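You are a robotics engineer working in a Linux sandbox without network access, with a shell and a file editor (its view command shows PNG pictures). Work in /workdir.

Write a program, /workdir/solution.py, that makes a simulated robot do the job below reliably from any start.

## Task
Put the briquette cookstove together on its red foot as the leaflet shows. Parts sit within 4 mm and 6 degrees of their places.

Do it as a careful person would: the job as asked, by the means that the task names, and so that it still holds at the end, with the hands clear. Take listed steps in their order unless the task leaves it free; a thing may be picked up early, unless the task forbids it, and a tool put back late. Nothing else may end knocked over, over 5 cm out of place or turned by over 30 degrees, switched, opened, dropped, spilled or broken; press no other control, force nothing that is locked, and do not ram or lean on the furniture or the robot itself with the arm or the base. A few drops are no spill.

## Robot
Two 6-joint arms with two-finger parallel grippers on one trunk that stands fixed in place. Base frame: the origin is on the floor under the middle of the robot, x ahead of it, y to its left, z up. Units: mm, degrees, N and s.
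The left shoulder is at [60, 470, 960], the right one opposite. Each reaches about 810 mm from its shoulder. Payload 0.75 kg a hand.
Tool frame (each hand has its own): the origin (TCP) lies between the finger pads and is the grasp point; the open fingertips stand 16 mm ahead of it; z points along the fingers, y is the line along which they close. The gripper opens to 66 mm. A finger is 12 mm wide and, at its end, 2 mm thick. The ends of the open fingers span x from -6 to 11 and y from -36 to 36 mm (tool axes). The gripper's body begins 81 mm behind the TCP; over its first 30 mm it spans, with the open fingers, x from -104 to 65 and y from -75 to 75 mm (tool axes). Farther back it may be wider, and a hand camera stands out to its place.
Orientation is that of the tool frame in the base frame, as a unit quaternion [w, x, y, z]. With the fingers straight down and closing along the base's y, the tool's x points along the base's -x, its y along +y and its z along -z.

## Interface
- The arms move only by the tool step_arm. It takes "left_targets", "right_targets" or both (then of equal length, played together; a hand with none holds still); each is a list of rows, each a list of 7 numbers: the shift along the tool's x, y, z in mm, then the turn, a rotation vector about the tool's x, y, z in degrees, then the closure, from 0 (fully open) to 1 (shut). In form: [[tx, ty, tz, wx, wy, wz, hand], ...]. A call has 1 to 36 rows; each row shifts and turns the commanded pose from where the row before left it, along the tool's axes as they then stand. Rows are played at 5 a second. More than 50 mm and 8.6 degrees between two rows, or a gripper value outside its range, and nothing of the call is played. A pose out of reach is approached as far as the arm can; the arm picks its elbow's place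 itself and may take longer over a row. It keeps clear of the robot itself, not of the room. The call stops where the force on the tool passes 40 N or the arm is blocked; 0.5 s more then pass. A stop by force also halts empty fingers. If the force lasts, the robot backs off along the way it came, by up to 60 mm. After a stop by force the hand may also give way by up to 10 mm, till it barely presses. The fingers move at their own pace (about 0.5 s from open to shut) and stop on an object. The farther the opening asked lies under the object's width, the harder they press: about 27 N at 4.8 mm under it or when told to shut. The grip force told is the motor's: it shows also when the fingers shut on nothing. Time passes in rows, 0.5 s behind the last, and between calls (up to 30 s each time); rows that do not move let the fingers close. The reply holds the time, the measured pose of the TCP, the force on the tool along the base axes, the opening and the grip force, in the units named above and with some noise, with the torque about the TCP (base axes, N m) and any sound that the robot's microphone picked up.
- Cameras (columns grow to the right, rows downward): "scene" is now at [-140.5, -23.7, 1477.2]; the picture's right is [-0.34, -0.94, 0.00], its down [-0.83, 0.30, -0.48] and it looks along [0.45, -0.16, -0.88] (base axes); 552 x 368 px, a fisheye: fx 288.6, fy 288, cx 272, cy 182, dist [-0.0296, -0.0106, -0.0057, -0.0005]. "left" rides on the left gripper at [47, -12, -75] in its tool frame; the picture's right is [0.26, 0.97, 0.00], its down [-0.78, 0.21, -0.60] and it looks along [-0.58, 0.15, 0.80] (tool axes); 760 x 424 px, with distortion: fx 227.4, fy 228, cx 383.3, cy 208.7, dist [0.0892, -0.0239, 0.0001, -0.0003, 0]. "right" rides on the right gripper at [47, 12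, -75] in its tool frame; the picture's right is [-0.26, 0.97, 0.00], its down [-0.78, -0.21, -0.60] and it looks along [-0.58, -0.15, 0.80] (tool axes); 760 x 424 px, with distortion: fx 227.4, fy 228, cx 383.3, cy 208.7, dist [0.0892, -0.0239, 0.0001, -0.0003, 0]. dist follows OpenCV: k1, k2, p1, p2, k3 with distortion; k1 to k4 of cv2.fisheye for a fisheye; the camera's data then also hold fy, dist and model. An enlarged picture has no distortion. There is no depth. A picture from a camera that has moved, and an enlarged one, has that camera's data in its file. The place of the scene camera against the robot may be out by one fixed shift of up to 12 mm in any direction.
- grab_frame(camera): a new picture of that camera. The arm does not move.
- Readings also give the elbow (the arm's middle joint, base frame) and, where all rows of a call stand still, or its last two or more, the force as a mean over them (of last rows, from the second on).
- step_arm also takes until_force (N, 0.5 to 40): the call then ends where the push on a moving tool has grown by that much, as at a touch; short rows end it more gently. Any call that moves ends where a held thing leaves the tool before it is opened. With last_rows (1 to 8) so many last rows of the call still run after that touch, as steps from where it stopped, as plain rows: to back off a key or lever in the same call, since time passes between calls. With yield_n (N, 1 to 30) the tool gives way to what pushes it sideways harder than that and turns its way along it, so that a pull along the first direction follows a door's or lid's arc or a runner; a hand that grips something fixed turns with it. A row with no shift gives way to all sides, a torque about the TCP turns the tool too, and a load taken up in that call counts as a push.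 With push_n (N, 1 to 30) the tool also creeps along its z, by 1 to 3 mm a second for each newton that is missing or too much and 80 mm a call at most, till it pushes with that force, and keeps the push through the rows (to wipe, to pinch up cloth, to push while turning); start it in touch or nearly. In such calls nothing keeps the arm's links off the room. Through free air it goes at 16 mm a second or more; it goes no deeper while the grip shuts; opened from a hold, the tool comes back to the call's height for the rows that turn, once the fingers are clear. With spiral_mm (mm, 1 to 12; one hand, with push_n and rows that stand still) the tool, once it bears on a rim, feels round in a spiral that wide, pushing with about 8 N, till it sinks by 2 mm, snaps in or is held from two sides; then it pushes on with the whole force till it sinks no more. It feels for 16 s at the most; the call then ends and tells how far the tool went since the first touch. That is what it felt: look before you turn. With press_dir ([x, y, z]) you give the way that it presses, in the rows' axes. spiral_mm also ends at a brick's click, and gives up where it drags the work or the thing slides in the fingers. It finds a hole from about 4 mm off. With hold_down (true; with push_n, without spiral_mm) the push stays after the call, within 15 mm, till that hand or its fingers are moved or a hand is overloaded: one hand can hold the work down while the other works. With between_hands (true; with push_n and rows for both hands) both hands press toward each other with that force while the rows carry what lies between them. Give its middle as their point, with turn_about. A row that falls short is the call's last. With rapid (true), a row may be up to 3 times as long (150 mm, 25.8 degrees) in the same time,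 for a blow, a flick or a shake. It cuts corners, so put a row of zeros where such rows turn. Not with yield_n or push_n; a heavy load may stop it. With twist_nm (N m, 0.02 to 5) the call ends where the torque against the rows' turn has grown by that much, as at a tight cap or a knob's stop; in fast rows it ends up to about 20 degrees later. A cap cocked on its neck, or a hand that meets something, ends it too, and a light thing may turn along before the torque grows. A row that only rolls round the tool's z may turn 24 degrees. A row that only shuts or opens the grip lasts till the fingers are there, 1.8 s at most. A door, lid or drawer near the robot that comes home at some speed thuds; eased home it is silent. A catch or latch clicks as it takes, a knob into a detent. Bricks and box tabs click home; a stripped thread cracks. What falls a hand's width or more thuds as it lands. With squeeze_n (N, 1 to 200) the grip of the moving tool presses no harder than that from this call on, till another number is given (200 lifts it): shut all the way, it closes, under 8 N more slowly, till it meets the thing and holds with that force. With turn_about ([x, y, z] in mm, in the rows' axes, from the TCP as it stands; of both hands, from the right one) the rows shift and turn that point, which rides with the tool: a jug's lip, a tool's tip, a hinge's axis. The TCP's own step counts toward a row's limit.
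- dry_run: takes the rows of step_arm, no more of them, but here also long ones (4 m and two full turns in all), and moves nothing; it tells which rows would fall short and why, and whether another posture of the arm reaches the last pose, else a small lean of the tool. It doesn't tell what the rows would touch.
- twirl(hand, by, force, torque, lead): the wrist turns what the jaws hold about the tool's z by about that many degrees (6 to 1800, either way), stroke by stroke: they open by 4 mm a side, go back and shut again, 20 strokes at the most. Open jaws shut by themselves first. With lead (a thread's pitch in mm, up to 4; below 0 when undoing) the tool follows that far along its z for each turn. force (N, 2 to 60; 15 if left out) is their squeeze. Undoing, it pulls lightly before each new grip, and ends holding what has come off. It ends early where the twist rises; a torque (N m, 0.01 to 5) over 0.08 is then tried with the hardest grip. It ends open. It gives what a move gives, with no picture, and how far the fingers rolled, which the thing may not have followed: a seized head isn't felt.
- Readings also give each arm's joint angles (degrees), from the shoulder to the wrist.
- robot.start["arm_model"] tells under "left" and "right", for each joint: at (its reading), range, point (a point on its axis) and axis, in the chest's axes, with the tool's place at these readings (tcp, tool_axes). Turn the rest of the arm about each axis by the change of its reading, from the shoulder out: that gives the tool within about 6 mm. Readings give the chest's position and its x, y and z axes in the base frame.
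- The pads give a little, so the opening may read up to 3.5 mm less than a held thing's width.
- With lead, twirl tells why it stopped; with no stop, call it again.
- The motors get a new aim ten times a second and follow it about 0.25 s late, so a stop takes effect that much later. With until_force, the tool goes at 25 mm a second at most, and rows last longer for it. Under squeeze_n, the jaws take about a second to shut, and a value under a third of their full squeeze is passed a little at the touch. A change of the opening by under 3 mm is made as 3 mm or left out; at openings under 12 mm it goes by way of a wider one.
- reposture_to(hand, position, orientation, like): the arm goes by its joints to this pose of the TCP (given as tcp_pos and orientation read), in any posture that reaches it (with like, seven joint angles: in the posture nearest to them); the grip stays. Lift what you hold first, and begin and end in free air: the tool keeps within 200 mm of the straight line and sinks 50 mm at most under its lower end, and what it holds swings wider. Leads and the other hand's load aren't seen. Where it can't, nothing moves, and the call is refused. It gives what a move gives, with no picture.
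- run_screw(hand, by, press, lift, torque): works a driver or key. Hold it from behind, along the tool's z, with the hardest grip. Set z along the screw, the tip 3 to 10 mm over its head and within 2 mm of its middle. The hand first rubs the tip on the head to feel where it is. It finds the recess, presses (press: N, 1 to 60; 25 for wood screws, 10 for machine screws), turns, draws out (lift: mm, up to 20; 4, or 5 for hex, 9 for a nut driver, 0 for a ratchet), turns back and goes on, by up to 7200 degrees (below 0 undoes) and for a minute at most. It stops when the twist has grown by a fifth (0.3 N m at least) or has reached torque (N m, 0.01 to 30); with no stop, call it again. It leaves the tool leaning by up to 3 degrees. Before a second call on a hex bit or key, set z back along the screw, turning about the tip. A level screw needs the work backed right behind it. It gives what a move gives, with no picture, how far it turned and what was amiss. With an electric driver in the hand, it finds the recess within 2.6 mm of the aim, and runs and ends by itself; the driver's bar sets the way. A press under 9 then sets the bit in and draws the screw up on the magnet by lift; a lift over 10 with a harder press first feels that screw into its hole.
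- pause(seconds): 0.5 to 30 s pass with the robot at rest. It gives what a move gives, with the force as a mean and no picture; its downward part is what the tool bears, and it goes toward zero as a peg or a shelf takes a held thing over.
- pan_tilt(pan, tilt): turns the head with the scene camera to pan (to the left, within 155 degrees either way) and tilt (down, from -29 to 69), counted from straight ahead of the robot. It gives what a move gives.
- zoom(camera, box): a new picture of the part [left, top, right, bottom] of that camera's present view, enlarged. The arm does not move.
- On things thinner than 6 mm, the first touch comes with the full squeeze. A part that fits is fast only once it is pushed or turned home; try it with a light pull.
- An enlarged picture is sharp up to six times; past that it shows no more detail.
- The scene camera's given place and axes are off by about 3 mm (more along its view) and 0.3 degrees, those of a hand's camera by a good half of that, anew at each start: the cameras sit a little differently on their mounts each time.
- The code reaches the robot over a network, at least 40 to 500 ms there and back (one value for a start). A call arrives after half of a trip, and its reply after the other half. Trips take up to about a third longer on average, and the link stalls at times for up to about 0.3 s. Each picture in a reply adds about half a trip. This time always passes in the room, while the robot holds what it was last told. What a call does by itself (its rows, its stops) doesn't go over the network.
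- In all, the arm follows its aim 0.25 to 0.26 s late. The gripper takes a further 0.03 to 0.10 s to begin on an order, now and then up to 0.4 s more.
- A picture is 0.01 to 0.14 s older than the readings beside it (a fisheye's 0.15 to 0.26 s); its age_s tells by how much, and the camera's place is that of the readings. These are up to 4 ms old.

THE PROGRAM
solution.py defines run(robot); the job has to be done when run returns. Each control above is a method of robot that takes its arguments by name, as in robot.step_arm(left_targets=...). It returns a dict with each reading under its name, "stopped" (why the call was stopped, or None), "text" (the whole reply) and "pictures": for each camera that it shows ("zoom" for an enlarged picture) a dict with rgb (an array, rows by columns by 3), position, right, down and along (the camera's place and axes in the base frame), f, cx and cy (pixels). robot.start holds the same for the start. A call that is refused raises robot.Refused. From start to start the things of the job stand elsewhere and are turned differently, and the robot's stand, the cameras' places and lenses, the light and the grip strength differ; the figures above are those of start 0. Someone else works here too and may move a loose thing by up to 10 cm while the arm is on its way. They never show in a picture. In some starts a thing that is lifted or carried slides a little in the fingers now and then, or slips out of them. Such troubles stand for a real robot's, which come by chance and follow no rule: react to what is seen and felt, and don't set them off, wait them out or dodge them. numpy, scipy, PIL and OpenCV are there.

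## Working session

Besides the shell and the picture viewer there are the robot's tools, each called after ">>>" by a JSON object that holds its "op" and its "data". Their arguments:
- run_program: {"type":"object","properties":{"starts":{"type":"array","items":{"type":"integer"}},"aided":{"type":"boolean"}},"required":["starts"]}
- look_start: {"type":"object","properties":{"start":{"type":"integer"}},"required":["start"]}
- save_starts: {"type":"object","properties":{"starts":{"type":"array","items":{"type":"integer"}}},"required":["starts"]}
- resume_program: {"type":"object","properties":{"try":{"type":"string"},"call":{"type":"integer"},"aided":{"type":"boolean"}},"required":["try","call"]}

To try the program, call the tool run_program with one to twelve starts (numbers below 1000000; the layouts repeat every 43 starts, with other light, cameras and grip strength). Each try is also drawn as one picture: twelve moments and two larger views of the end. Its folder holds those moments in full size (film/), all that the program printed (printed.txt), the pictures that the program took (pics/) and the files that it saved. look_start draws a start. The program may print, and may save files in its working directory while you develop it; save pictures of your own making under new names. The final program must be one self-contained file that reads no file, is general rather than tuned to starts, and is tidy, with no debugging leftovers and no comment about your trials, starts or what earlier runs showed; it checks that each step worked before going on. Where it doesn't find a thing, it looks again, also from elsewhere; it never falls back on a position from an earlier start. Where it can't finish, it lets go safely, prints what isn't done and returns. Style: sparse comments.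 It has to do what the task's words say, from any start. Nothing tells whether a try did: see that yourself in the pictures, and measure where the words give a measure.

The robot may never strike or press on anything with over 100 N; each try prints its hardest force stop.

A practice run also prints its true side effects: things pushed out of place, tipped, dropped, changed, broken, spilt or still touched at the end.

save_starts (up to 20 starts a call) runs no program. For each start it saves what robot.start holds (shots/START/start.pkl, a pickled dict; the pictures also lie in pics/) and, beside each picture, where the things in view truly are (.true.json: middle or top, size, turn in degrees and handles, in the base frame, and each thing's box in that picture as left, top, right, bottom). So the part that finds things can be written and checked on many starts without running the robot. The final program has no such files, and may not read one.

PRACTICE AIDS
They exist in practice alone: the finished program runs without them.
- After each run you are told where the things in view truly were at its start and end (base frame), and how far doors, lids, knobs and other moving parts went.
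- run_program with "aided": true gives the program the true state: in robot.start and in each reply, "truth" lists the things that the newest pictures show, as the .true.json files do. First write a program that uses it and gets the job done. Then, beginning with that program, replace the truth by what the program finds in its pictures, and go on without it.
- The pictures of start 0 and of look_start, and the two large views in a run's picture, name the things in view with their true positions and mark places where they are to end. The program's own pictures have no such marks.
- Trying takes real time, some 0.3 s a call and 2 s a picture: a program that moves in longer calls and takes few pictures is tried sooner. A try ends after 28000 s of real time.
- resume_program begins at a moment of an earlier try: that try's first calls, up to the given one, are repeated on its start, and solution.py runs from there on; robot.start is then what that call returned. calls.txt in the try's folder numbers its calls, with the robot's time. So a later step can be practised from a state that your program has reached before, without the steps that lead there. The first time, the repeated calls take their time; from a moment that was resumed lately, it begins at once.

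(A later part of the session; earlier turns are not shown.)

```bash
cd /workdir && cat src/f_bench.py
```

```text
# ---------------------------------------------------------------- the workbench: seeing and travelling

# Of each thing: the radius and height of its blot when it is loose on the table, and the turn after which it looks the same.
BLOTS = dict(foot=(78, 12, 120), grate=(52, 10, 120), ring=(54, 14, 120), block=(42, 20, 180), holder=(42, 12, 180),
             liner=(42, 36, 0), jacket=(56, 50, 0), cup=(30, 11, 0), pillar=(12, 6, 360), rest=(18, 5, 360))
# In the leaflet's order: what each part rests on, and how far from its axis and how high.
SEATS = dict(cup=('foot', 0, 14), pillar=('foot', SOCKET_RADIUS, 14.7), grate=('foot', 0, 66.7), liner=('grate', 0, 4.4),
             jacket=('grate', 0, 4.7), ring=('jacket', 0, 92.4), rest=('ring', SLOT_RADIUS, 13))
# The slender parts stand in a rack, at this height; out of it they lie flat.
RACKS = dict(block=('pillar', 6), holder=('rest', 10))
LAYS = dict(pillar=pose(rot_y(90), (-31, 0, 5.8)), rest=pose(rot_y(90) @ rot_z(90), (-31, 0, 3)))
LOOKOUTS = (430, 400, 0), (480, 150, -25)


def on_table(thing, x, y, yaw):
    return flat(x, y, TABLE, yaw) @ LAYS.get(thing.name, np.eye(4))


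def ghost(part, T):
    return Node(part.name, T, None, part.shape)


def clearance(movers, obstacles, table=True):
    """The least gap between two sets of bodies, beyond their margins."""
    gap = 80.0
    placed = [(o.shape, o.world()) for o in obstacles]
    centres = np.array([apply(W, shape.centre) for shape, W in placed]).reshape(-1, 3)
    radii = np.array([shape.radius + shape.margin for shape, _ in placed])
    for shape, W in ((body.shape, body.world()) for body in movers):
        P = apply(W, shape.points)
        if table:
            gap = min(gap, P[:, 2].min() - TABLE - shape.margin)
        for i in np.flatnonzero(norm(centres - apply(W, shape.centre)) - radii - shape.radius - shape.margin < gap):
            near = P[norm(P - centres[i]) < radii[i] + gap + shape.margin]
            if len(near):
                other, frame = placed[i]
                gap = min(gap, other.distance(apply(inv(frame), near)).min() - shape.margin - other.margin)
    return gap


class Bench:
    def __init__(self, robot):
        self.robot, self.belief, self.shapes = robot, Belief(), make_shapes()
        self.left, self.right = self.arms = [Arm(robot, self.belief, side) for side in (1, -1)]
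        self.lenses = dict(robot.start['pictures'])
        self.things = {name: self.add(name) for name in BLOTS if name not in LAYS}
        self.stock = {name: [thing] for name, thing in self.things.items()}
        for name in LAYS:
            rack = self.rack_of(name)
            self.stock[name] = [self.add(name, T, rack, (0.5, 0.5, 0, 1.2, 1.2, 1.5)) for T in self.places(name, rack)]
        self.parts, self.missing = [], list(self.things.values())
        self.leaflet = Node('leaflet', flat(900, 0, TABLE), None, Shape(BARE).box((250, 900), 0, 290))
        self.scene = None

    def other(self, arm):
        return self.arms[arm is self.left]

    def add(self, name, T=np.eye(4), parent=None, spread=(0,) * 6):
        return self.belief.add(Node(name, T, parent, self.shapes[name]), spread)

    def group(self, node):
        return [p for p in self.parts if p.rides_on(node)]

    def apart_from(self, node):
        return [p for p in self.parts if not p.rides_on(node)]

    def loose(self):
        return [p for p in self.parts if p.parent is None]

    def solids(self):
        return self.parts + self.left.bodies() + self.right.bodies()

    def rack_of(self, name):
        return next((self.things[rack] for rack, (content, _) in RACKS.items() if content == name), None)

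    def places(self, name, support):
        """Where such parts stand on that rack or support."""
        if support.name in RACKS:
            return [flat(0, k * RACK_PITCH, RACKS[support.name][1]) for k in (-1, 0, 1)]
        _, radius, height = SEATS[name]
        turn = flat(0, 0, 0, yaw_of(self.things['foot'].T) - yaw_of(support.world()) if name == 'ring' else 0)
        return [turn @ pose(rot_z(a), polar(radius, a, height)) for a in (THIRDS if radius else (0,))]

    def vacant(self, name, support):
        taken = [p.T[:3, 3] for p in self.parts if p.name == name and p.parent is support]
        return [T for T in self.places(name, support) if all(norm(T[:3, 3] - p) > 25 for p in taken)]

    def set_loose(self, thing, T, shift, turn):
        self.belief.reset(thing, T, None)
        self.belief.stir(thing, shift, turn)

    # ------------------------------------------------------------ pictures

    def snap(self, camera, points=None):
        """A new picture, enlarged round the points if there are any."""
        if points is None:
            pic = self.robot.grab_frame(camera=camera.name)['pictures'][camera.name]
        else:
            lens = View(self.lenses[camera.name], camera)
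            uv = np.clip(lens.project(points), 0, lens.size - 1)
            frame = np.array([1.0, 1.0]) if camera is self.scene else lens.size / lens.size[1]
            half = frame * np.clip((np.ptp(uv, axis=0) / 2 / frame).max() + 6, 36, lens.size[1] / 2 - 2)
            middle = np.clip((uv.min(0) + uv.max(0)) / 2, half, lens.size - 1 - half)
            box = [int(v) for v in (*(middle - half), *(middle + half))]
            pic = self.robot.zoom(camera=camera.name, box=box)['pictures']['zoom']
        for arm in self.arms:
            if camera is arm.camera:
                arm.follow(camera_pose(pic) @ inv(arm.mount))
        return View(pic, camera)

    def extent(self, bodies, margin=0.0):
        P = np.vstack([apply(b.world(), b.shape.corners) for b in bodies])
        return np.vstack([P + margin * s * e for e in np.eye(3) for s in (1, -1)])

    def doubt(self, body, camera):
        spread = self.belief.spread(body, camera)
        return norm(spread[:3]) + np.radians(norm(spread[3:])) * body.shape.radius

    def fit(self, views, focus, bodies=None):
        """The better of a fit from the present belief and one after a wide search; it is not yet adopted."""
        doubt = max(self.doubt(body, view.camera) for view in views for body in focus)
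        fits = []
        for wide in (False, True):
            fit = Fit(self.belief, views, bodies or self.parts, self.solids())
            (fit.search().refine((4,)) if wide else fit).refine((2.5, 1.5, 1))
            fit.missed = [body for body in focus if not fit.confirms(body)]
            least = min(fit.support(body)[0] - 0.8 * max(0.6 - fit.firmness(body), 0) for body in focus)
            fit.merit = (least + fit.support()[0]) / 2 - 0.2 * bool(fit.missed)
            fits.append(fit.undo())
            if fit.merit > 0.85 and doubt < 8:
                break
        return max(fits, key=lambda f: f.merit)

    def loose_fit(self, views, focus):
        """A fit that allows for hands that are further off than believed, and for a part that has slid in the fingers."""
        state, holder, fits = self.belief.state(), next((arm for arm in self.arms if arm.held in focus), None), []
        for arm in self.arms:
            self.belief.loosen(arm.hand, (3, 3, 3, 1, 1, 1))
        if holder and len(focus) > 1:
            self.fit(views, [body for body in focus if body is not holder.held], self.apart_from(holder.held)).adopt()
        for slide in (0, -9, -18, 9):
            if holder:
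                self.belief.reset(holder.held, holder.taken @ flat(0, 0, slide), holder.hand)
                self.belief.loosen(holder.held, (4.5, 1, 4.5, 3, 10, 3), holder.hand.T)
            fits.append(self.fit(views, focus))
            if fits[-1].merit > 0.85 or not holder:
                break
        self.belief.restore(state)
        return max(fits, key=lambda f: f.merit)

    def gauge(self, arm):
        """Finds the fingertips in the hand's own picture, till it is known how the camera sits."""
        if self.belief.spread(arm.camera, arm.hand)[:3].max() > 0.6:
            view, bodies = self.snap(arm.camera), arm.bodies()
            fit = Fit(self.belief, [view], bodies[:2], self.parts + bodies).search().refine()
            seen = min(fit.support(finger)[0] for finger in bodies[:2]) > 0.7
            fit.undo()
            if seen:
                fit.adopt()
            note('gauge', arm.name, seen, unscrew(inv(arm.mount) @ arm.camera.T), self.belief.spread(arm.camera, arm.hand) * 10)

    def look(self, cameras, focus, points):
        """Fits all that the cameras see round the points. The bodies in focus have to be where they are believed to be."""
        for thing in self.loose():
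            self.belief.stir(thing, 0.15, 0.1)
        views = [self.snap(c, None if max(self.doubt(b, c) for b in focus) > 14 else points) for c in cameras]
        fit = self.fit(views, focus)
        if fit.merit < 0.85:
            second = self.loose_fit(views, focus)
            fit = second if second.merit > fit.merit + 0.03 else fit
        if fit.missed:
            raise Trouble('the %s is not seen where it should be' % fit.missed[0].name)
        fit.adopt()
        doubted = [thing for thing in self.loose() if fit.refutes(thing)]
        for thing in doubted:
            self.belief.stir(thing, 3, 2)
        if doubted:
            self.review()

    # ------------------------------------------------------------ the survey

    def overview(self, test):
        """Enlarged views of the whole table, and the loose things for which the test of their fit holds."""
        views = [self.snap(self.scene, [(x, y + dy, TABLE) for x in (330, 760) for dy in (-250, 250)]) for y in (380, 0, -380)]
        fit = Fit(self.belief, views, self.parts, self.solids()).refine((1.5,))
        picked = [thing for thing in self.loose() if test(fit, thing)]
        fit.undo()
        return views, picked

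    def review(self):
        for thing in self.overview(lambda fit, thing: fit.refutes(thing, 4))[1]:
            raise Trouble('the %s has been moved' % thing.name)

    def survey(self):
        """With the arms out of the way, finds every loose thing that is not where it was last seen."""
        for arm in self.arms:
            self.park(arm)
        if self.scene is None:
            self.robot.pan_tilt(pan=0, tilt=48)
            self.robot.pause(seconds=0.5)
            self.lenses['scene'] = self.robot.grab_frame(camera='scene')['pictures']['scene']
            self.scene = self.belief.add(Node('scene', camera_pose(self.lenses['scene'])), (6, 6, 6, 0.3, 0.3, 0.3))
        self.map = TableMap(self.snap(self.scene), self.solids())
        views, moved = self.overview(lambda fit, thing: fit.support(thing)[1] >= 20 and not fit.confirms(thing))
        for thing in moved:
            self.lose(thing)
        self.seek(self.map, views)
        for (x, y, heading), arm in product(LOOKOUTS, self.arms):
            if self.missing and not arm.held:
                self.travel(arm, tool((x, y * arm.side, 1030), heading * arm.side, 0))
                views = [self.snap(arm.camera)]
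                Fit(self.belief, views, self.parts, self.solids()).search().refine().undo().adopt()
                self.seek(TableMap(views[0], self.solids()), views)
                self.park(arm)
        for thing in self.missing:
            raise Trouble('the %s is not to be found' % thing.name)

    def lose(self, thing):
        self.parts = self.apart_from(thing)
        self.missing.append(thing)

    def seek(self, table, views):
        for thing in list(self.missing):
            group = [thing] + [p for parts in self.stock.values() for p in parts
                               if p is not thing and p.rides_on(thing) and p not in self.missing]
            state = self.belief.state()
            if (thing.parent and self.find_in_place(group, table.view.camera)) or self.find_on_table(group, table, views):
                self.parts += group
                self.missing.remove(thing)
            else:
                self.belief.restore(state)

    def find_in_place(self, group, camera):
        """A part that got away may stand in a free place nearby, or lean in its mouth."""
        part, state, best = group[0], self.belief.state(), (0.7, None)
        last, solids = part.world()[:3, 3], self.solids() + group
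        for support in {self.rack_of(part.name), self.things[SEATS[part.name][0]]} & set(self.parts):
            for offset in self.vacant(part.name, support):
                if norm((apply(support.world(), offset[:3, 3]) - last)[:2]) < 60:
                    views = [self.snap(camera, self.extent([ghost(part, support.world() @ offset)], 35))]
                    for rise, spread, bonus in ((0, (1, 1, 1, 1.5, 1.5, 3), 0.1), (9, (1.5, 1.5, 4, 12, 12, 5), 0)):
                        self.belief.reset(part, shifted(offset, UP * rise), support, spread)
                        fit = Fit(self.belief, views, self.parts + group, solids).search().refine()
                        share = fit.confirms(part) * fit.support(part)[0] + bonus
                        best = max(best, (share, fit.undo()), key=lambda b: b[0])
                        self.belief.restore(state)
        return best[1] and best[1].adopt()

    def find_on_table(self, group, table, views):
        thing, solids, guesses, best = group[0], self.solids() + group, [], (0, None)
        (radius, height, period), last = BLOTS[thing.name], thing.world()[:2, 3]
        spots = table.spots(thing.shape.material, radius, height, self.solids(), self.map.edge)
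        for spot in sorted(spots, key=lambda s: norm(s - last) > 40):
            if any(norm(other.T[:2, 3] - spot) < 40 for other in self.loose()):
                continue
            view = min(views, key=lambda v: norm(v.project(np.r_[spot, TABLE]) - v.size / 2))
            for yaw in range(0, period or 1, 30):
                self.set_loose(thing, on_table(thing, *spot, yaw), 22, 10 if period else 0)
                fit = Fit(self.belief, [view], group, solids).search(1200).refine((5, 2.5, 1.5))
                share, count = fit.support()
                guesses.append((share * min(count / 60, 1), thing.T))
                fit.undo()
            if max(share for share, _ in guesses) > 0.75:
                break
        for _, T in sorted(guesses, key=lambda g: -g[0])[:3]:
            self.set_loose(thing, T, 5, 3 if period else 0)
            views = [self.snap(table.view.camera, self.extent(group, 15))]
            rough = Fit(self.belief, views, group, solids).search(1200).refine((4, 2))
            if period == 120:
                thing.T = self.best_twist(views, [thing], solids, range(-60, 60, 3))
            if len(group) > 1:
                thing.T = self.best_twist(views, group, solids, range(0, 360, period or 360))
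            fit = Fit(self.belief, views, group, solids).refine()
            share = fit.confirms(thing) * fit.support(thing)[0]
            note('find', thing.name, unscrew(thing.T), share, fit.support(thing)[1])
            best = max(best, (share, fit.undo()), key=lambda b: b[0])
            rough.undo()
            if share > 0.85:
                break
        return best[1] and best[1].adopt()

    def best_twist(self, views, bodies, solids, yaws):
        """The first body's pose, turned about its axis to where the views show the most edges, inner ones too."""
        body, T, scores = bodies[0], bodies[0].T, []
        for yaw in yaws:
            body.T = T @ flat(0, 0, 0, yaw)
            scores.append(np.concatenate([[0], *(t.detail() for t in traces_of(views, bodies, solids))]).mean())
        body.T = T
        return T @ flat(0, 0, 0, yaws[np.argmax(scores)])

    # ------------------------------------------------------------ travelling

    def obstacles(self, arm):
        return self.apart_from(arm.hand) + [self.leaflet] + self.other(arm).bodies()

    def room(self, arm, q, obstacles, table=True):
        hand = Node('hand', arm.model(q))
        load = [Node(p.name, p.T, hand, p.shape) for p in self.group(arm.hand)]
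        return clearance(arm.bodies_at(q, hand, max(arm.opening, arm.asked)) + load, obstacles, table)

    def raised(self, arm, T, height):
        """Joints for T lifted to that height, drawn in and stood upright as far as the reach needs."""
        T = shifted(T, UP * max(height - T[2, 3], 0))
        inward = unit((arm.shoulder - T[:3, 3]) * (1, 1, 0))
        for pull in range(0, 300, 15):
            for upright in (0, 10, 20):
                q = arm.joints_for(shifted(T @ pose(rot_y(upright)), pull * inward))
                if q is not None:
                    return q
        return arm.q

    def route(self, arm, T):
        """The lowest way to T that keeps well clear of everything, and by how much it falls short of that."""
        goal, obstacles = arm.reach(T), self.obstacles(arm)
        wanted = (30 if arm.held else 18) + (1.5 * norm(self.belief.spread(arm.hand, self.scene)[:3]) if self.scene else 0)
        ends = [(arm.model(q)[:3, 3], self.room(arm, q, obstacles)) for q in (arm.q, goal)]
        ways = []
        for height in min(arm.hand.T[2, 3], T[2, 3]) + np.array([0, 30, 60, 90, 120, 160, 200, 250, 300]):
            way = [arm.q, self.raised(arm, arm.hand.T, height), self.raised(arm, T, height), goal]
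            shortfall = 0
            for a, b in zip(way, way[1:]):
                for q in np.linspace(a, b, int(np.abs(b - a).max() / 2.5) + 2)[1:]:
                    p = arm.model(q)[:3, 3]
                    needed = min(wanted, *(gap + 0.2 * norm((p - end)[:2]) - 2 for end, gap in ends))
                    shortfall = max(shortfall, needed - self.room(arm, q, obstacles))
            ways.append((shortfall, way))
            if shortfall <= 0:
                break
        return min(ways, key=lambda w: w[0])

    def travel(self, arm, T, first=True):
        """Goes to T, after sending the other arm away if it is in the way."""
        goal, other = arm.reach(T), self.other(arm)
        if first and self.room(arm, goal, other.bodies()) < min(15, self.room(arm, goal, [])):
            self.park(other, False)
        shortfall, way = self.route(arm, T)
        if first and shortfall > 4:
            self.park(other, False)
            shortfall, way = self.route(arm, T)
        if shortfall > 10:
            raise Trouble('there is no clear way for the %s hand' % arm.name)
        arm.play([b for a, b in zip(way, way[1:]) if np.abs(b - a).max() > 0.3] or [goal], 16 if arm.held else 30)
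        arm.free_lag = arm.lag

    def park(self, arm, first=True):
        T = tool((280, 590 * arm.side, 1030), 28 * arm.side, 0)
        if norm(arm.miss(T)) > 30:
            self.travel(arm, T, first)

    def watch(self, arm, target, ghosts, eye):
        """Posts the idle hand where its camera sees the target points past the ghosts, from another side than eye."""
        middle = target.mean(0)
        solids = self.apart_from(self.other(arm).hand) + ghosts
        posts = []
        for turn, distance, elevation, sight in product(range(-60, 61, 15), (220, 270, 330), (20, 30, 42), (42, 54)):
            heading = bearing(middle - arm.shoulder) + turn
            camera = middle + distance * polar(-np.cos(np.radians(elevation)), heading, np.sin(np.radians(elevation)))
            T = tool(camera, heading, 90 - elevation - sight) @ pose(p=-arm.mount[:3, 3])
            cost = 0.5 * arm.strain(T) + distance / 200 + elevation / 40 + 1.5 * (unit(camera - middle) @ unit(eye - middle)) ** 2
            posts.append((cost + 0.5 * min(norm(arm.miss(T)) / 60, 1), T, camera))
        best = (np.inf, None)
        for cost, T, camera in sorted(posts, key=lambda p: p[0]):
            if cost >= best[0]:
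                break
            hidden = first_hit(solids, camera, unit(target - camera), -0.5)[0] < norm(target - camera) - 25
            cost += 4 * hidden.mean()
            if cost < best[0] and clearance(arm.bodies(T, OPEN), solids + [self.leaflet]) > 28 and self.route(arm, T)[0] < 5:
                best = (cost, T)
        if best[1] is None:
            self.park(arm, False)
            return self.scene
        if norm(unscrew(inv(arm.hand.T) @ best[1]) * (1, 1, 1, 5, 5, 5)) > 25:
            self.travel(arm, best[1], False)
        if arm.asked < OPEN:
            arm.fingers(OPEN)
        return arm.camera
```

```bash
cd /workdir && cat src/g_job.py
```

```text
# ---------------------------------------------------------------- handling the parts

# A grip: how far off the part's axis, the width gripped, the opening to come with, the heights that the pads span,
# the headings worth trying, and how much less it is liked than the part's best.
Grip = namedtuple('Grip', 'radius width opening top low headings dislike')
GRIPS = dict(
    cup=[Grip(0, 58, 66, 22, 8, [0], 0), Grip(27.6, 2.8, 22, 22, 8, [0], 2)],
    pillar=[Grip(0, 12, 32, 51, 30, [0], 0)],
    grate=[Grip(42.2, 8.3, 26, 17, 7.5, range(0, 120, 15), 0)],
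    liner=[Grip(33, 8, 24, 72, 52, [0], 0), Grip(33, 8, 25, 72, 61, [0], 3)],
    jacket=[Grip(48.5, 3, 20, 100, 77, [0], 0), Grip(48.5, 3, 20, 100, 85, [0], 2)],
    ring=[Grip(0, 44, 62, 31, 18, (0, 60), 0), Grip(20, 4, 18, 31, 17, (75, 90, 105), 3)],
    rest=[Grip(0, 6, 24, 39.7, 24, [0], 0), Grip(0, 42, 58, 39.7, 28, [90], 1)])
LYING_GRIPS = dict(pillar=[Grip(0, 12, 32, 10, 2.2, (0, 180), 0)], rest=[Grip(0, 42, 58, 6, 2.2, (0, 180), 0)])
SOCKET_GRIP = Grip(0, 22, 44, 32, 18, range(0, 360, 15), 0)
# Of each part: how far above its seat it meets the rim, how far above it is carried in, and the turn that leaves it the same.
Kind = namedtuple('Kind', 'entry carry period')
KINDS = dict(cup=Kind(3.6, 35, 15), pillar=Kind(17.3, 48, 15), grate=Kind(12, 42, 120), liner=Kind(13.6, 44, 15),
             jacket=Kind(13.3, 92, 15), ring=Kind(7.6, 38, 120), rest=Kind(13, 38, 180))
Plan = namedtuple('Plan', 'cost arm part grip G')


def grip_pose(grip, heading, side, tilt):
    T = tool(polar(grip.radius, heading + 90 * side, (grip.top + grip.low) / 2), heading, tilt)
    ahead = ((grip.top - grip.low) / 2 - 5 * np.sin(np.radians(abs(tilt)))) / np.cos(np.radians(tilt))
    return T @ pose(p=ahead * UP - TIP)


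def ways_to_hold(part):
    """Each grip on the part as it stands or lies, with its tilt and the hand's pose on the part."""
    lying = part.name in LAYS and lean_of(part.world()) > 60
    for grip in (LYING_GRIPS if lying else GRIPS)[part.name]:
        for heading, side, tilt in product(grip.headings, (1, -1) if grip.radius else (1,), range(-36 * lying, 55, 9)):
            yield grip, tilt, (inv(LAYS[part.name]) if lying else np.eye(4)) @ grip_pose(grip, heading, side, tilt)


def upright(T):
    return flat(*T[:3, 3], yaw_of(T))


class Fitter(Bench):
    # ------------------------------------------------------------ choosing grips

    def turns(self, arm, part, G, W, lift):
        """The part's alike turns at W, from the easiest on the arm."""
        turns = [flat(0, 0, 0, a) for a in range(0, 360, KINDS[part.name].period)]
        return sorted(((max(arm.strain(shifted(W @ S @ G, UP * z)) for z in (0, lift)), S) for S in turns), key=lambda t: t[0])

    def crowding(self, arm, poses, opening, obstacles):
        """A cost for how near the hand comes to things, infinite if it touches them."""
        bodies = [body for T in poses for body in arm.bodies(T, opening)]
        gap, height = clearance(bodies, obstacles + [self.leaflet], False), clearance(bodies, [])
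        return max(8 - gap, 0) / 3 if min(gap, height) > 0 else np.inf

    def best_turn(self, arm, grip, G, W, turns, others, itself=()):
        best = (np.inf, None)
        for strain, S in turns:
            if strain >= best[0]:
                break
            way = [shifted(W @ S @ G, UP * z) for z in (0, 14, 28)]
            cost = strain + self.crowding(arm, way, grip.opening, others)
            if cost < best[0] and all(clearance(arm.bodies(T, grip.opening)[:3], itself, False) > 0 for T in way):
                best = (cost, S)
        return best

    def turn_held(self, arm, seat, carry):
        G = inv(arm.held.T)
        return self.best_turn(arm, arm.grip, G, seat, self.turns(arm, arm.held, G, seat, carry), self.apart_from(arm.held))

    def plan(self, parts, seat, carry):
        """The arm, the part and the hand's pose on it that best suit both where the part stands and the seat."""
        options = []
        for arm, part in product(self.arms, parts):
            ends = (part.world(), 55), (seat, carry)
            if max(norm((W[:3, 3] - arm.shoulder)[:2]) for W, _ in ends) > 790:
                continue
            for grip, tilt, G in ways_to_hold(part):
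                if clearance(arm.bodies_at(arm.q, Node('hand', G), grip.opening)[:3], [ghost(part, np.eye(4))], False) > 0:
                    turns = [self.turns(arm, part, G, *end) for end in ends]
                    cost = grip.dislike + (tilt / (20 if grip.radius else 35)) ** 2
                    options.append((cost + turns[0][0][0] + turns[1][0][0], Plan(cost, arm, part, grip, G), turns))
        best = Plan(np.inf, None, None, None, None)
        for least, (cost, arm, part, grip, G), turns in sorted(options, key=lambda o: o[0]):
            if least >= best.cost:
                break
            here, S = self.best_turn(arm, grip, G, part.world(), turns[0], [p for p in self.parts if p is not part], [part])
            if cost + here < best.cost:
                cost += here + self.best_turn(arm, grip, G, seat, turns[1], self.apart_from(part))[0]
                best = Plan(cost, arm, part, grip, S @ G) if cost < best.cost else best
        return best

    # ------------------------------------------------------------ taking hold and letting go

    def take_hold(self, arm, part, grip, G):
        """Brings the open fingers round the part, looking at it on the way, and shuts them."""
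        base = part.parent if part.parent and part.parent.name in RACKS else part
        over = self.extent([part])[:, 2].max() - apply(part.world() @ G, TIP)[2] + 12
        arm.asked = OPEN
        if base.parent is None:
            self.belief.stir(base, 3, 1)
        self.travel(arm, shifted(part.world() @ G, UP * (over + 22)))
        self.gauge(arm)
        self.look([arm.camera], [part], self.extent(self.group(base), 25))
        arm.grip, arm.asked = grip, grip.opening
        arm.descend(shifted(part.world() @ G, UP * over), 2.5, stride=16)
        self.look([arm.camera], [part], self.extent(self.group(base), 15))
        arm.descend(part.world() @ G, 1.5)
        note('at grip', arm.miss(part.world() @ G))
        arm.fingers(0)
        if not arm.is_gripping():
            raise Trouble('the fingers did not close on the %s' % part.name)

    def draw_in(self, arm):
        """The shoulder does not lift cast iron at the end of its reach, so that is first slid nearer."""
        out = (apply(arm.frames(arm.q)[0], -130 * UP) - arm.shoulder) * (1, 1, 0)
        goal = shifted(arm.hand.T, 3 * UP - unit(out) * (norm(out) - 570))
        if norm(out) > 585 and self.room(arm, arm.reach(goal), self.obstacles(arm), False) > 3:
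            note('draw in', norm(out))
            arm.straight(goal, 6)

    def pick(self, plan):
        _, arm, part, grip, G = plan
        note('plan', arm.name, part.name, plan.cost, 'width', grip.width, 'low', grip.low, 'tilt', 180 - lean_of(G))
        self.take_hold(arm, part, grip, G)
        origin, slid = [] if part.parent else [part.T], unscrew(inv(part.world() @ G) @ arm.hand.T) * (1, 0, 1, 0, 1, 0)
        if part.parent and part.parent.name in RACKS:
            self.belief.stir(part.parent, 2, 1.5)
        arm.held, arm.taken = part, inv(G @ screw(slid))
        self.belief.reset(part, arm.taken, arm.hand)
        self.belief.loosen(part, (1.5, 1, 1.5, 2.5, 2.5, 2), arm.hand.T)
        if origin and part.shape.material == BLACK:
            self.draw_in(arm)
        arm.lift(42)
        self.check_hold(arm)
        if grip.radius and arm.overlap() < 0.5:
            self.put_down(arm, origin)
            raise Trouble('the %s slid in the fingers' % part.name)

    def check_hold(self, arm):
        if arm.is_empty():
            raise Trouble('the %s slipped out of the fingers' % arm.held.name)
        self.look([arm.camera], [arm.held], self.extent([arm.held], 25))
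        note('held', unscrew(inv(arm.taken) @ arm.held.T), arm.opening)

    def let_go(self, arm):
        """Opens the fingers without a jerk and draws them up clear."""
        arm.relax()
        arm.fingers(arm.grip.opening)
        rise, arm.grip, arm.held = arm.grip.top - arm.grip.low + 28, None, None
        arm.lift(rise)

    def press_home(self, arm, aim):
        """Lowers the held part in short steps till it is down or goes no further."""
        point, stalls = arm.held.T[:3, 3], 0
        height = arm.miss(aim(0), point)[2]
        while height > 0.8 and stalls < 2:
            arm.ease(aim(max(height - 3.5, -1.5)), point)
            before, height = height, arm.miss(aim(0), point)[2]
            stalls = stalls + 1 if before - height < 0.6 else 0
            note('   down', arm.miss(aim(0), point), arm.force)

    # ------------------------------------------------------------ putting a part on its seat

    def insert(self, arm, support, offset):
        """Lines the held part up over its seat, seen from two sides, and lowers it in."""
        part, kind, seat = arm.held, KINDS[arm.held.name], upright(support.world() @ offset)

        def aim(height):
            return shifted(upright(support.world() @ offset), UP * height) @ inv(part.T)

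        def error():
            return arm.miss(aim(0), part.T[:3, 3])

        def watch(touched=False):
            self.belief.loosen(part, (1.5, 0.3, 1.5, 2, 3, 1.5) if touched else (0.3, 0.1, 0.3, 0.4, 0.4, 0.3), arm.hand.T)
            self.belief.loosen(support, touched * np.array([0.3, 0.3, 0, 0, 0, 0.7]))
            self.look(cameras, [part, support], np.vstack([self.extent([part], 12), apply(seat, base * 1.3) - UP * 10]))
            note('align', error(), lean_of(part.world()))

        def is_in(depth):
            return error()[2] < max(kind.entry - depth, 2.2)

        base = part.shape.points[part.shape.points[:, 2] < 30]
        self.travel(arm, aim(kind.carry))
        ghosts = arm.bodies(aim(kind.entry + 6)) + arm.bodies()
        cameras = [arm.camera, self.watch(self.other(arm), apply(shifted(seat, UP * kind.entry), base), ghosts,
                                          apply(aim(kind.entry), arm.mount[:3, 3]))]
        watch()
        arm.descend(aim(kind.carry - 10), 3, part.T[:3, 3])
        for _ in range(4):
            arm.descend(aim(kind.entry + 11), 2, part.T[:3, 3])
            watch()
            arm.descend(aim(kind.entry + 3.5), 1.1, part.T[:3, 3], 4)
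            watch()
            if norm(error()[:2]) > 1.4:
                arm.descend(aim(kind.entry + 3), 1.1, part.T[:3, 3], 4)
            arm.free_lag = arm.lag
            self.press_home(arm, aim)
            watch(True)
            if not is_in(8):
                arm.wiggle(3)
                note('   wiggled')
                watch(True)
                if is_in(1) and not is_in(8):
                    self.press_home(arm, aim)
                    watch(True)
            if is_in(5):
                return cameras
            arm.relax()
            arm.straight(aim(kind.entry + 18))
        raise Trouble('the %s does not go into its place' % part.name)

    def check_seat(self, part, support, offset, cameras):
        """Looks whether the part has settled on its seat."""
        period, where = KINDS[part.name].period, inv(support.world()) @ part.world()
        views = [self.snap(camera, self.extent([part], 25)) for camera in cameras]

        def attempt(T, spread):
            self.belief.reset(part, T, support, spread)
            return self.fit(views, [part])

        def best_from(T):
            snug = attempt(offset @ flat(0, 0, 0, yaw_of(inv(offset) @ T)), (0.7, 0.7, 0.5, 1, 1, 3))
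            free = attempt(T, (1.2, 1.2, 2, 2, 2, 3))
            return free if free.merit > snug.merit + 0.08 else snug

        state, fit = self.belief.state(), best_from(where)
        if period == 120:
            self.belief.restore(fit.after)
            where = self.best_twist(views, [part], self.solids(), np.arange(-15, 16, 1.5))
            self.belief.restore(state)
            fit = best_from(where)
        if fit.missed:
            self.lose(part)
            raise Trouble('the %s is not seen on its seat' % part.name)
        fit.adopt()
        off = inv(offset) @ part.T
        note('released', part.name, unscrew(off), fit.merit)
        if norm(off[:3, 3]) > 3 or max(lean_of(off), 1.2 * abs(wrap(yaw_of(off), period)) if period > 15 else 0) > 4:
            raise Trouble('the %s does not sit right' % part.name)

    def place(self, arm, support, offsets):
        """Puts the held part on one of these seats, the first if it can. Returns the seat, or None if none is within reach."""
        part, options = arm.held, [(np.inf, None)]
        for rank, offset in enumerate(offsets):
            cost, turn = self.turn_held(arm, upright(support.world() @ offset), KINDS[part.name].carry)
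            if turn is not None:
                options.append((cost + 5 * rank, offset @ turn))
        seat = min(options, key=lambda o: o[0])[1]
        if seat is not None:
            cameras = self.insert(arm, support, seat)
            self.belief.attach(part, support)
            self.let_go(arm)
            self.check_seat(part, support, seat, cameras)
        return seat

    # ------------------------------------------------------------ putting a part aside

    def free_spots(self, part, avoid=()):
        """Poses on the bare table within easy reach of the nearest arm, from the best."""
        shoulder = min((arm.shoulder for arm in self.arms), key=lambda s: norm(s - part.world()[:3, 3]))
        others, spots, easy = self.apart_from(part), [], 400 if part.name in LAYS else 520
        for x, y in product(np.arange(self.map.edge + 75, 720, 30), range(-630, 631, 30)):
            out = (x, y) - shoulder[:2]
            T = on_table(part, x, y, bearing(out))
            if 300 < norm(out) < 640 and self.map.is_bare((x, y), part.shape.radius):
                gap = min(clearance([ghost(part, T)], others, False), clearance([ghost(part, T)], avoid, False) - 30)
                if gap > 15:
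                    spots.append((max(norm(out) - easy, 0) / 50 - gap / 20 + norm(T[:3, 3] - part.world()[:3, 3]) / 300, T))
        return [T for _, T in sorted(spots, key=lambda s: s[0])]

    def put_down(self, arm, spots=()):
        """Puts the held part on one of these spots, in its rack, or wherever there is room."""
        part, rack = arm.held, self.rack_of(arm.held.name)
        if rack and not spots and self.place(arm, rack, self.vacant(part.name, rack)) is not None:
            return
        for spot in [*spots, *self.free_spots(part)]:
            turn = self.turn_held(arm, shifted(spot, UP * 6), 24)[1]
            if turn is not None:
                break
        else:
            raise Trouble('there is no room to put the %s down' % part.name)

        def aim(height):
            return shifted(spot @ turn, UP * (height - 1.5)) @ inv(part.T)

        self.travel(arm, aim(30))
        self.belief.loosen(part, (0.5, 0.1, 0.5, 0.5, 1, 0.5), arm.hand.T)
        with suppress(Trouble):
            self.look([arm.camera], [part], self.extent([part], 60))
        arm.descend(aim(8), 3, part.T[:3, 3])
        arm.free_lag = arm.lag
        self.press_home(arm, aim)
        self.set_loose(part, shifted(spot @ turn, arm.miss(aim(0), part.T[:3, 3]) * (1, 1, 0)), 3, 3)
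        self.let_go(arm)
        self.look([arm.camera], [part], self.extent([part], 25))

    def put_aside(self, part, avoid=()):
        for turn, spot in product((0, 60, -60) if part.name in LAYS else (0,), self.free_spots(part, avoid)[:30:3]):
            spot = pose(rot_z(turn) @ spot[:3, :3], spot[:3, 3])
            plan = self.plan([part], spot, 30)
            if plan.arm:
                self.pick(plan)
                return self.put_down(plan.arm, [spot] + self.free_spots(part, avoid))
        raise Trouble('no grip on the %s serves' % part.name)


# ---------------------------------------------------------------- the job

GYRATION = 53.0


def towed(T, socket, site, length):
    """The foot's pose after it is pulled that far towards the site by one socket, behind which it swings in."""
    for _ in range(int(np.ceil(length / 10))):
        way, lever = 10 * unit(np.r_[site - T[:2, 3], 0]), T[:3, :3] @ socket
        T = flat(*(T[:3, 3] + way), yaw_of(T) + np.degrees(np.cross(lever, way)[2] / GYRATION ** 2))
    return T


class Job(Fitter):
    def __init__(self, robot):
        super().__init__(robot)
        self.foot, self.seated = self.things['foot'], {}
        self.site, self.inspected, self.tries = None, False, Counter()

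    def serving(self, rack):
        return min(self.arms, key=lambda arm: norm(arm.shoulder - self.things[rack].T[:3, 3]))

    # ------------------------------------------------------------ the foot has to stand where both arms can work

    def sweep(self, site):
        here = self.foot.T[:2, 3]
        return [ghost(self.foot, flat(*p, TABLE)) for p in np.linspace(here, site, int(norm(site - here) / 40) + 2)[1:]]

    def in_the_way(self, site):
        sweep = self.sweep(site)
        return [p for p in self.loose() if p is not self.foot and clearance(self.group(p), sweep, False) < (12 if p.name in RACKS else 22)]

    def choose_site(self):
        def awkwardness(site):
            reaches = [norm(self.serving(rack).shoulder[:2] - site) for rack in RACKS]
            return (np.maximum(np.subtract(reaches, (605, 575)) / 25, 0) ** 2).sum()

        here = self.foot.T[:2, 3]
        sites = [np.array(p) for p in product(np.arange(self.map.edge + 85, 600, 10), range(-200, 200, 10))]
        best = (awkwardness(here) - 2, here)
        for cost, site in sorted(((awkwardness(s) + norm(s - here) / 150, s) for s in sites), key=lambda c: c[0]):
            if cost >= best[0]:
                break
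            blocking = self.in_the_way(site)
            if cost + len(blocking) < best[0] and not any(p.name in RACKS for p in blocking):
                best = (cost + len(blocking), site)
        return best[1]

    def plan_tow(self, site):
        """The arm, the socket and the hand's pose on the foot for a pull towards the site."""
        grip, others, options = SOCKET_GRIP, self.apart_from(self.foot), []
        length, way = min(norm(site - self.foot.T[:2, 3]), 70), unit(site - self.foot.T[:2, 3])
        for a in THIRDS:
            socket = polar(SOCKET_RADIUS, a)
            path = [towed(self.foot.T, socket, site, length * k / 2) for k in range(3)]
            swing = abs(wrap(yaw_of(path[-1]) - yaw_of(path[0]))) / 25 + 3 * (apply(path[0], socket)[:2] @ way < path[0][:2, 3] @ way)
            for arm, heading, tilt in product(self.arms, grip.headings, range(0, 46, 9)):
                G = shifted(grip_pose(grip, heading, 1, tilt), socket)
                strain = max(arm.strain(shifted(T @ G, UP * z)) for T in path for z in (0, 45))
                options.append((strain + swing + ((tilt - 20) / 25) ** 2 - 1.5 * abs((path[1] @ G)[:2, 1] @ way), arm, socket, G, path))
        best = (np.inf,)
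        for cost, arm, socket, G, path in sorted(options, key=lambda o: o[0]):
            if cost >= best[0]:
                break
            if clearance(arm.bodies_at(arm.q, Node('hand', self.foot.T @ G), grip.opening)[:3], self.group(self.foot), False) > 0:
                cost += self.crowding(arm, [T @ G for T in path], grip.opening, others)
                best = (cost, arm, socket, G) if cost < best[0] else best
        if best[0] == np.inf:
            raise Trouble('no hand gets hold of the foot')
        note('tow', best[0], best[1].name, best[2], 'tilt', 180 - lean_of(best[3]))
        return best[1:]

    def tow(self, site):
        """Slides the foot towards the site for as long as one grip serves."""
        foot = self.foot
        arm, socket, G = self.plan_tow(site)
        self.take_hold(arm, foot, SOCKET_GRIP, G)
        arm.free_lag = arm.lag
        for _ in range(30):
            goal = towed(foot.T, socket, site, 10)
            others = [p for p in self.obstacles(arm) if not p.rides_on(foot)]
            if norm(site - foot.T[:2, 3]) < 8 or arm.strain(goal @ G) > 6 or self.room(arm, arm.reach(goal @ G), others) < 0:
                break
            inside = apply(inv(arm.hand.T) @ foot.T, socket + 25 * UP)
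            arm.straight(goal @ G, 6)
            moved = apply(arm.hand.T, inside) - apply(foot.T, socket + 25 * UP)
            share = np.clip(moved[:2] @ unit(site - foot.T[:2, 3]) / 10, 0, 2)
            T = flat(0, 0, 0, yaw_of(foot.T) + share * wrap(yaw_of(goal) - yaw_of(foot.T)))
            foot.T = shifted(T, apply(foot.T, socket) + moved * (1, 1, 0) - apply(T, socket))
            self.belief.loosen(foot, (1.5, 1.5, 0, 0, 0, 3), foot.T @ pose(p=socket))
            self.look([arm.camera, self.scene], [foot], self.extent([foot], 15))
            off = apply(inv(foot.T @ G) @ arm.hand.T, (0, 0, 8)) - (0, 0, 8)
            note('   towed', foot.T[:2, 3], yaw_of(foot.T), off, arm.opening, arm.force, arm.lag)
            if norm(off) > 8 or not arm.is_gripping():
                break
        self.let_go(arm)
        self.belief.loosen(foot, (2, 2, 0, 0, 0, 2))
        self.look([arm.camera, self.scene], [foot], self.extent([foot], 15))

    def set_foot(self):
        site = self.choose_site()
        note('site', site, 'from', self.foot.T[:2, 3], 'edge', self.map.edge)
        for _ in range(10):
            if norm(site - self.foot.T[:2, 3]) < 14:
                self.site = site
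                return
            for part in self.in_the_way(site):
                if part.name in RACKS:
                    raise Trouble('the %s is in the way of the foot' % part.name)
                self.put_aside(part, self.sweep(site))
            self.review()
            self.tow(site)
        raise Trouble('the foot does not come within reach')

    # ------------------------------------------------------------ the steps of the leaflet

    def free_seats(self, name):
        """The places still to be filled, as poses on their support, from the farthest."""
        support, taken = self.things[SEATS[name][0]], [T[:3, 3] for part, T in self.seated.items() if part.name == name]
        shoulder = self.serving('block' if name == 'pillar' else 'holder').shoulder
        return sorted((T for T in self.places(name, support) if all(norm(T[:3, 3] - p) > 20 for p in taken)),
                      key=lambda T: -norm(apply(support.world(), T[:3, 3]) - shoulder))

    def choose_part(self, name):
        """Strays go first. A seat that no grip on a racked part serves is filled from a neighbouring seat."""
        support, spare = self.things[SEATS[name][0]], [part for part in self.stock[name] if part not in self.seated]
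        spare = [part for part in spare if not part.parent or part.parent.name not in RACKS] or spare
        options = []
        for rank, offset in enumerate(self.free_seats(name)):
            for extra, parts in ((0, spare), (12, [part for part in self.stock[name] if part in self.seated])):
                if all(cost > extra + 5 * rank for cost, _ in options):
                    plan = self.plan(parts, upright(support.world() @ offset), KINDS[name].carry)
                    options.append((plan.cost + extra + 5 * rank, plan))
        plan = min(options, key=lambda o: o[0])[1]
        return plan if plan.arm else plan._replace(part=spare[0])

    def fit_part(self, name):
        support = self.things[SEATS[name][0]]
        if not any(arm.held for arm in self.arms):
            self.review()
            plan = self.choose_part(name)
            if plan.arm is None:
                return self.put_aside(plan.part, [self.foot])
            self.seated.pop(plan.part, None)
            self.pick(plan)
        arm = next(arm for arm in self.arms if arm.held)
        part, seat = arm.held, self.place(arm, support, self.free_seats(name))
        if seat is None:
            return self.put_down(arm)
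        self.seated[part] = seat

    def recover(self):
        """Frees a hand that holds nothing loose, notes a part that has left the hand, and looks the table over."""
        for arm in self.arms:
            if arm.grip:
                arm.relax()
                if arm.held and arm.is_empty():
                    self.belief.attach(arm.held, self.scene)
                    self.lose(arm.held)
                    arm.held = None
                if arm.held:
                    if self.room(arm, arm.q, self.obstacles(arm)) < 5:
                        arm.lift(KINDS[arm.held.name].carry)
                    self.check_hold(arm)
                else:
                    self.let_go(arm)
        self.survey()

    def inspect(self):
        """Looks the finished stove over from both sides: later steps may have shifted the ring or a rest."""
        ring = self.things['ring']
        target = apply(ring.world(), ring.shape.points[ring.shape.points[:, 2] > 20])
        self.park(self.right)
        cameras = [self.watch(self.left, target, self.right.bodies(), self.right.shoulder)]
        cameras.append(self.watch(self.right, target, self.left.bodies(), cameras[0].world()[:3, 3]))
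        for part in [ring, *self.stock['rest']]:
            offset = self.seated.pop(part)
            self.check_seat(part, part.parent, offset, cameras)
            self.seated[part] = offset
        self.inspected = True

    def steps_left(self):
        strayed = self.site is None or norm(self.site - self.foot.T[:2, 3]) > 30
        steps = ['foot'] * bool(strayed and self.tries['foot'] < 5) + [name for name in SEATS if self.free_seats(name)]
        return steps + ['check'] * bool(steps or not self.inspected)

    def work(self):
        """Takes the steps in their order, recovering from what goes wrong, till one has failed too often."""
        trouble = None
        while self.steps_left():
            step = 'search'
            try:
                if trouble or self.missing:
                    self.recover()
                trouble, step = None, self.steps_left()[0]
                for arm in self.arms:
                    if arm.held and arm.held.name != step:
                        self.put_down(arm)
                {'foot': self.set_foot, 'check': self.inspect}.get(step, lambda: self.fit_part(step))()
            except (Trouble, self.robot.Refused) as error:
                note('TROUBLE', error)
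                trouble = error
            self.tries[step] += 1
            if self.tries[step] > (4 if step == 'search' else 12):
                raise trouble or Trouble('no grip on the %s serves' % step)

    def set_down_here(self, arm):
        """Lowers what the hand holds onto whatever is under it."""
        for _ in range(60):
            before = arm.hand.T[2, 3]
            arm.ease(shifted(arm.hand.T, -6 * UP))
            if before - arm.hand.T[2, 3] < 1 and arm.force[2] > 8:
                return

    def withdraw(self):
        """Leaves both hands empty and clear of everything."""
        for arm in self.arms:
            for set_down in (self.put_down, self.put_down, self.set_down_here):
                with suppress(Exception):
                    if arm.held and not arm.is_empty():
                        set_down(arm)
                    if arm.grip:
                        self.let_go(arm)
        for arm in self.arms * 2:
            with suppress(Exception):
                if arm.grip:
                    self.let_go(arm)
                self.park(arm)


def run(robot):
    job = Job(robot)
    try:
        job.work()
    except Exception as error:
        note(traceback.format_exc())
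        print('Stopped: %s. Not done: %s.' % (error, ', '.join(job.steps_left())))
    job.withdraw()
```

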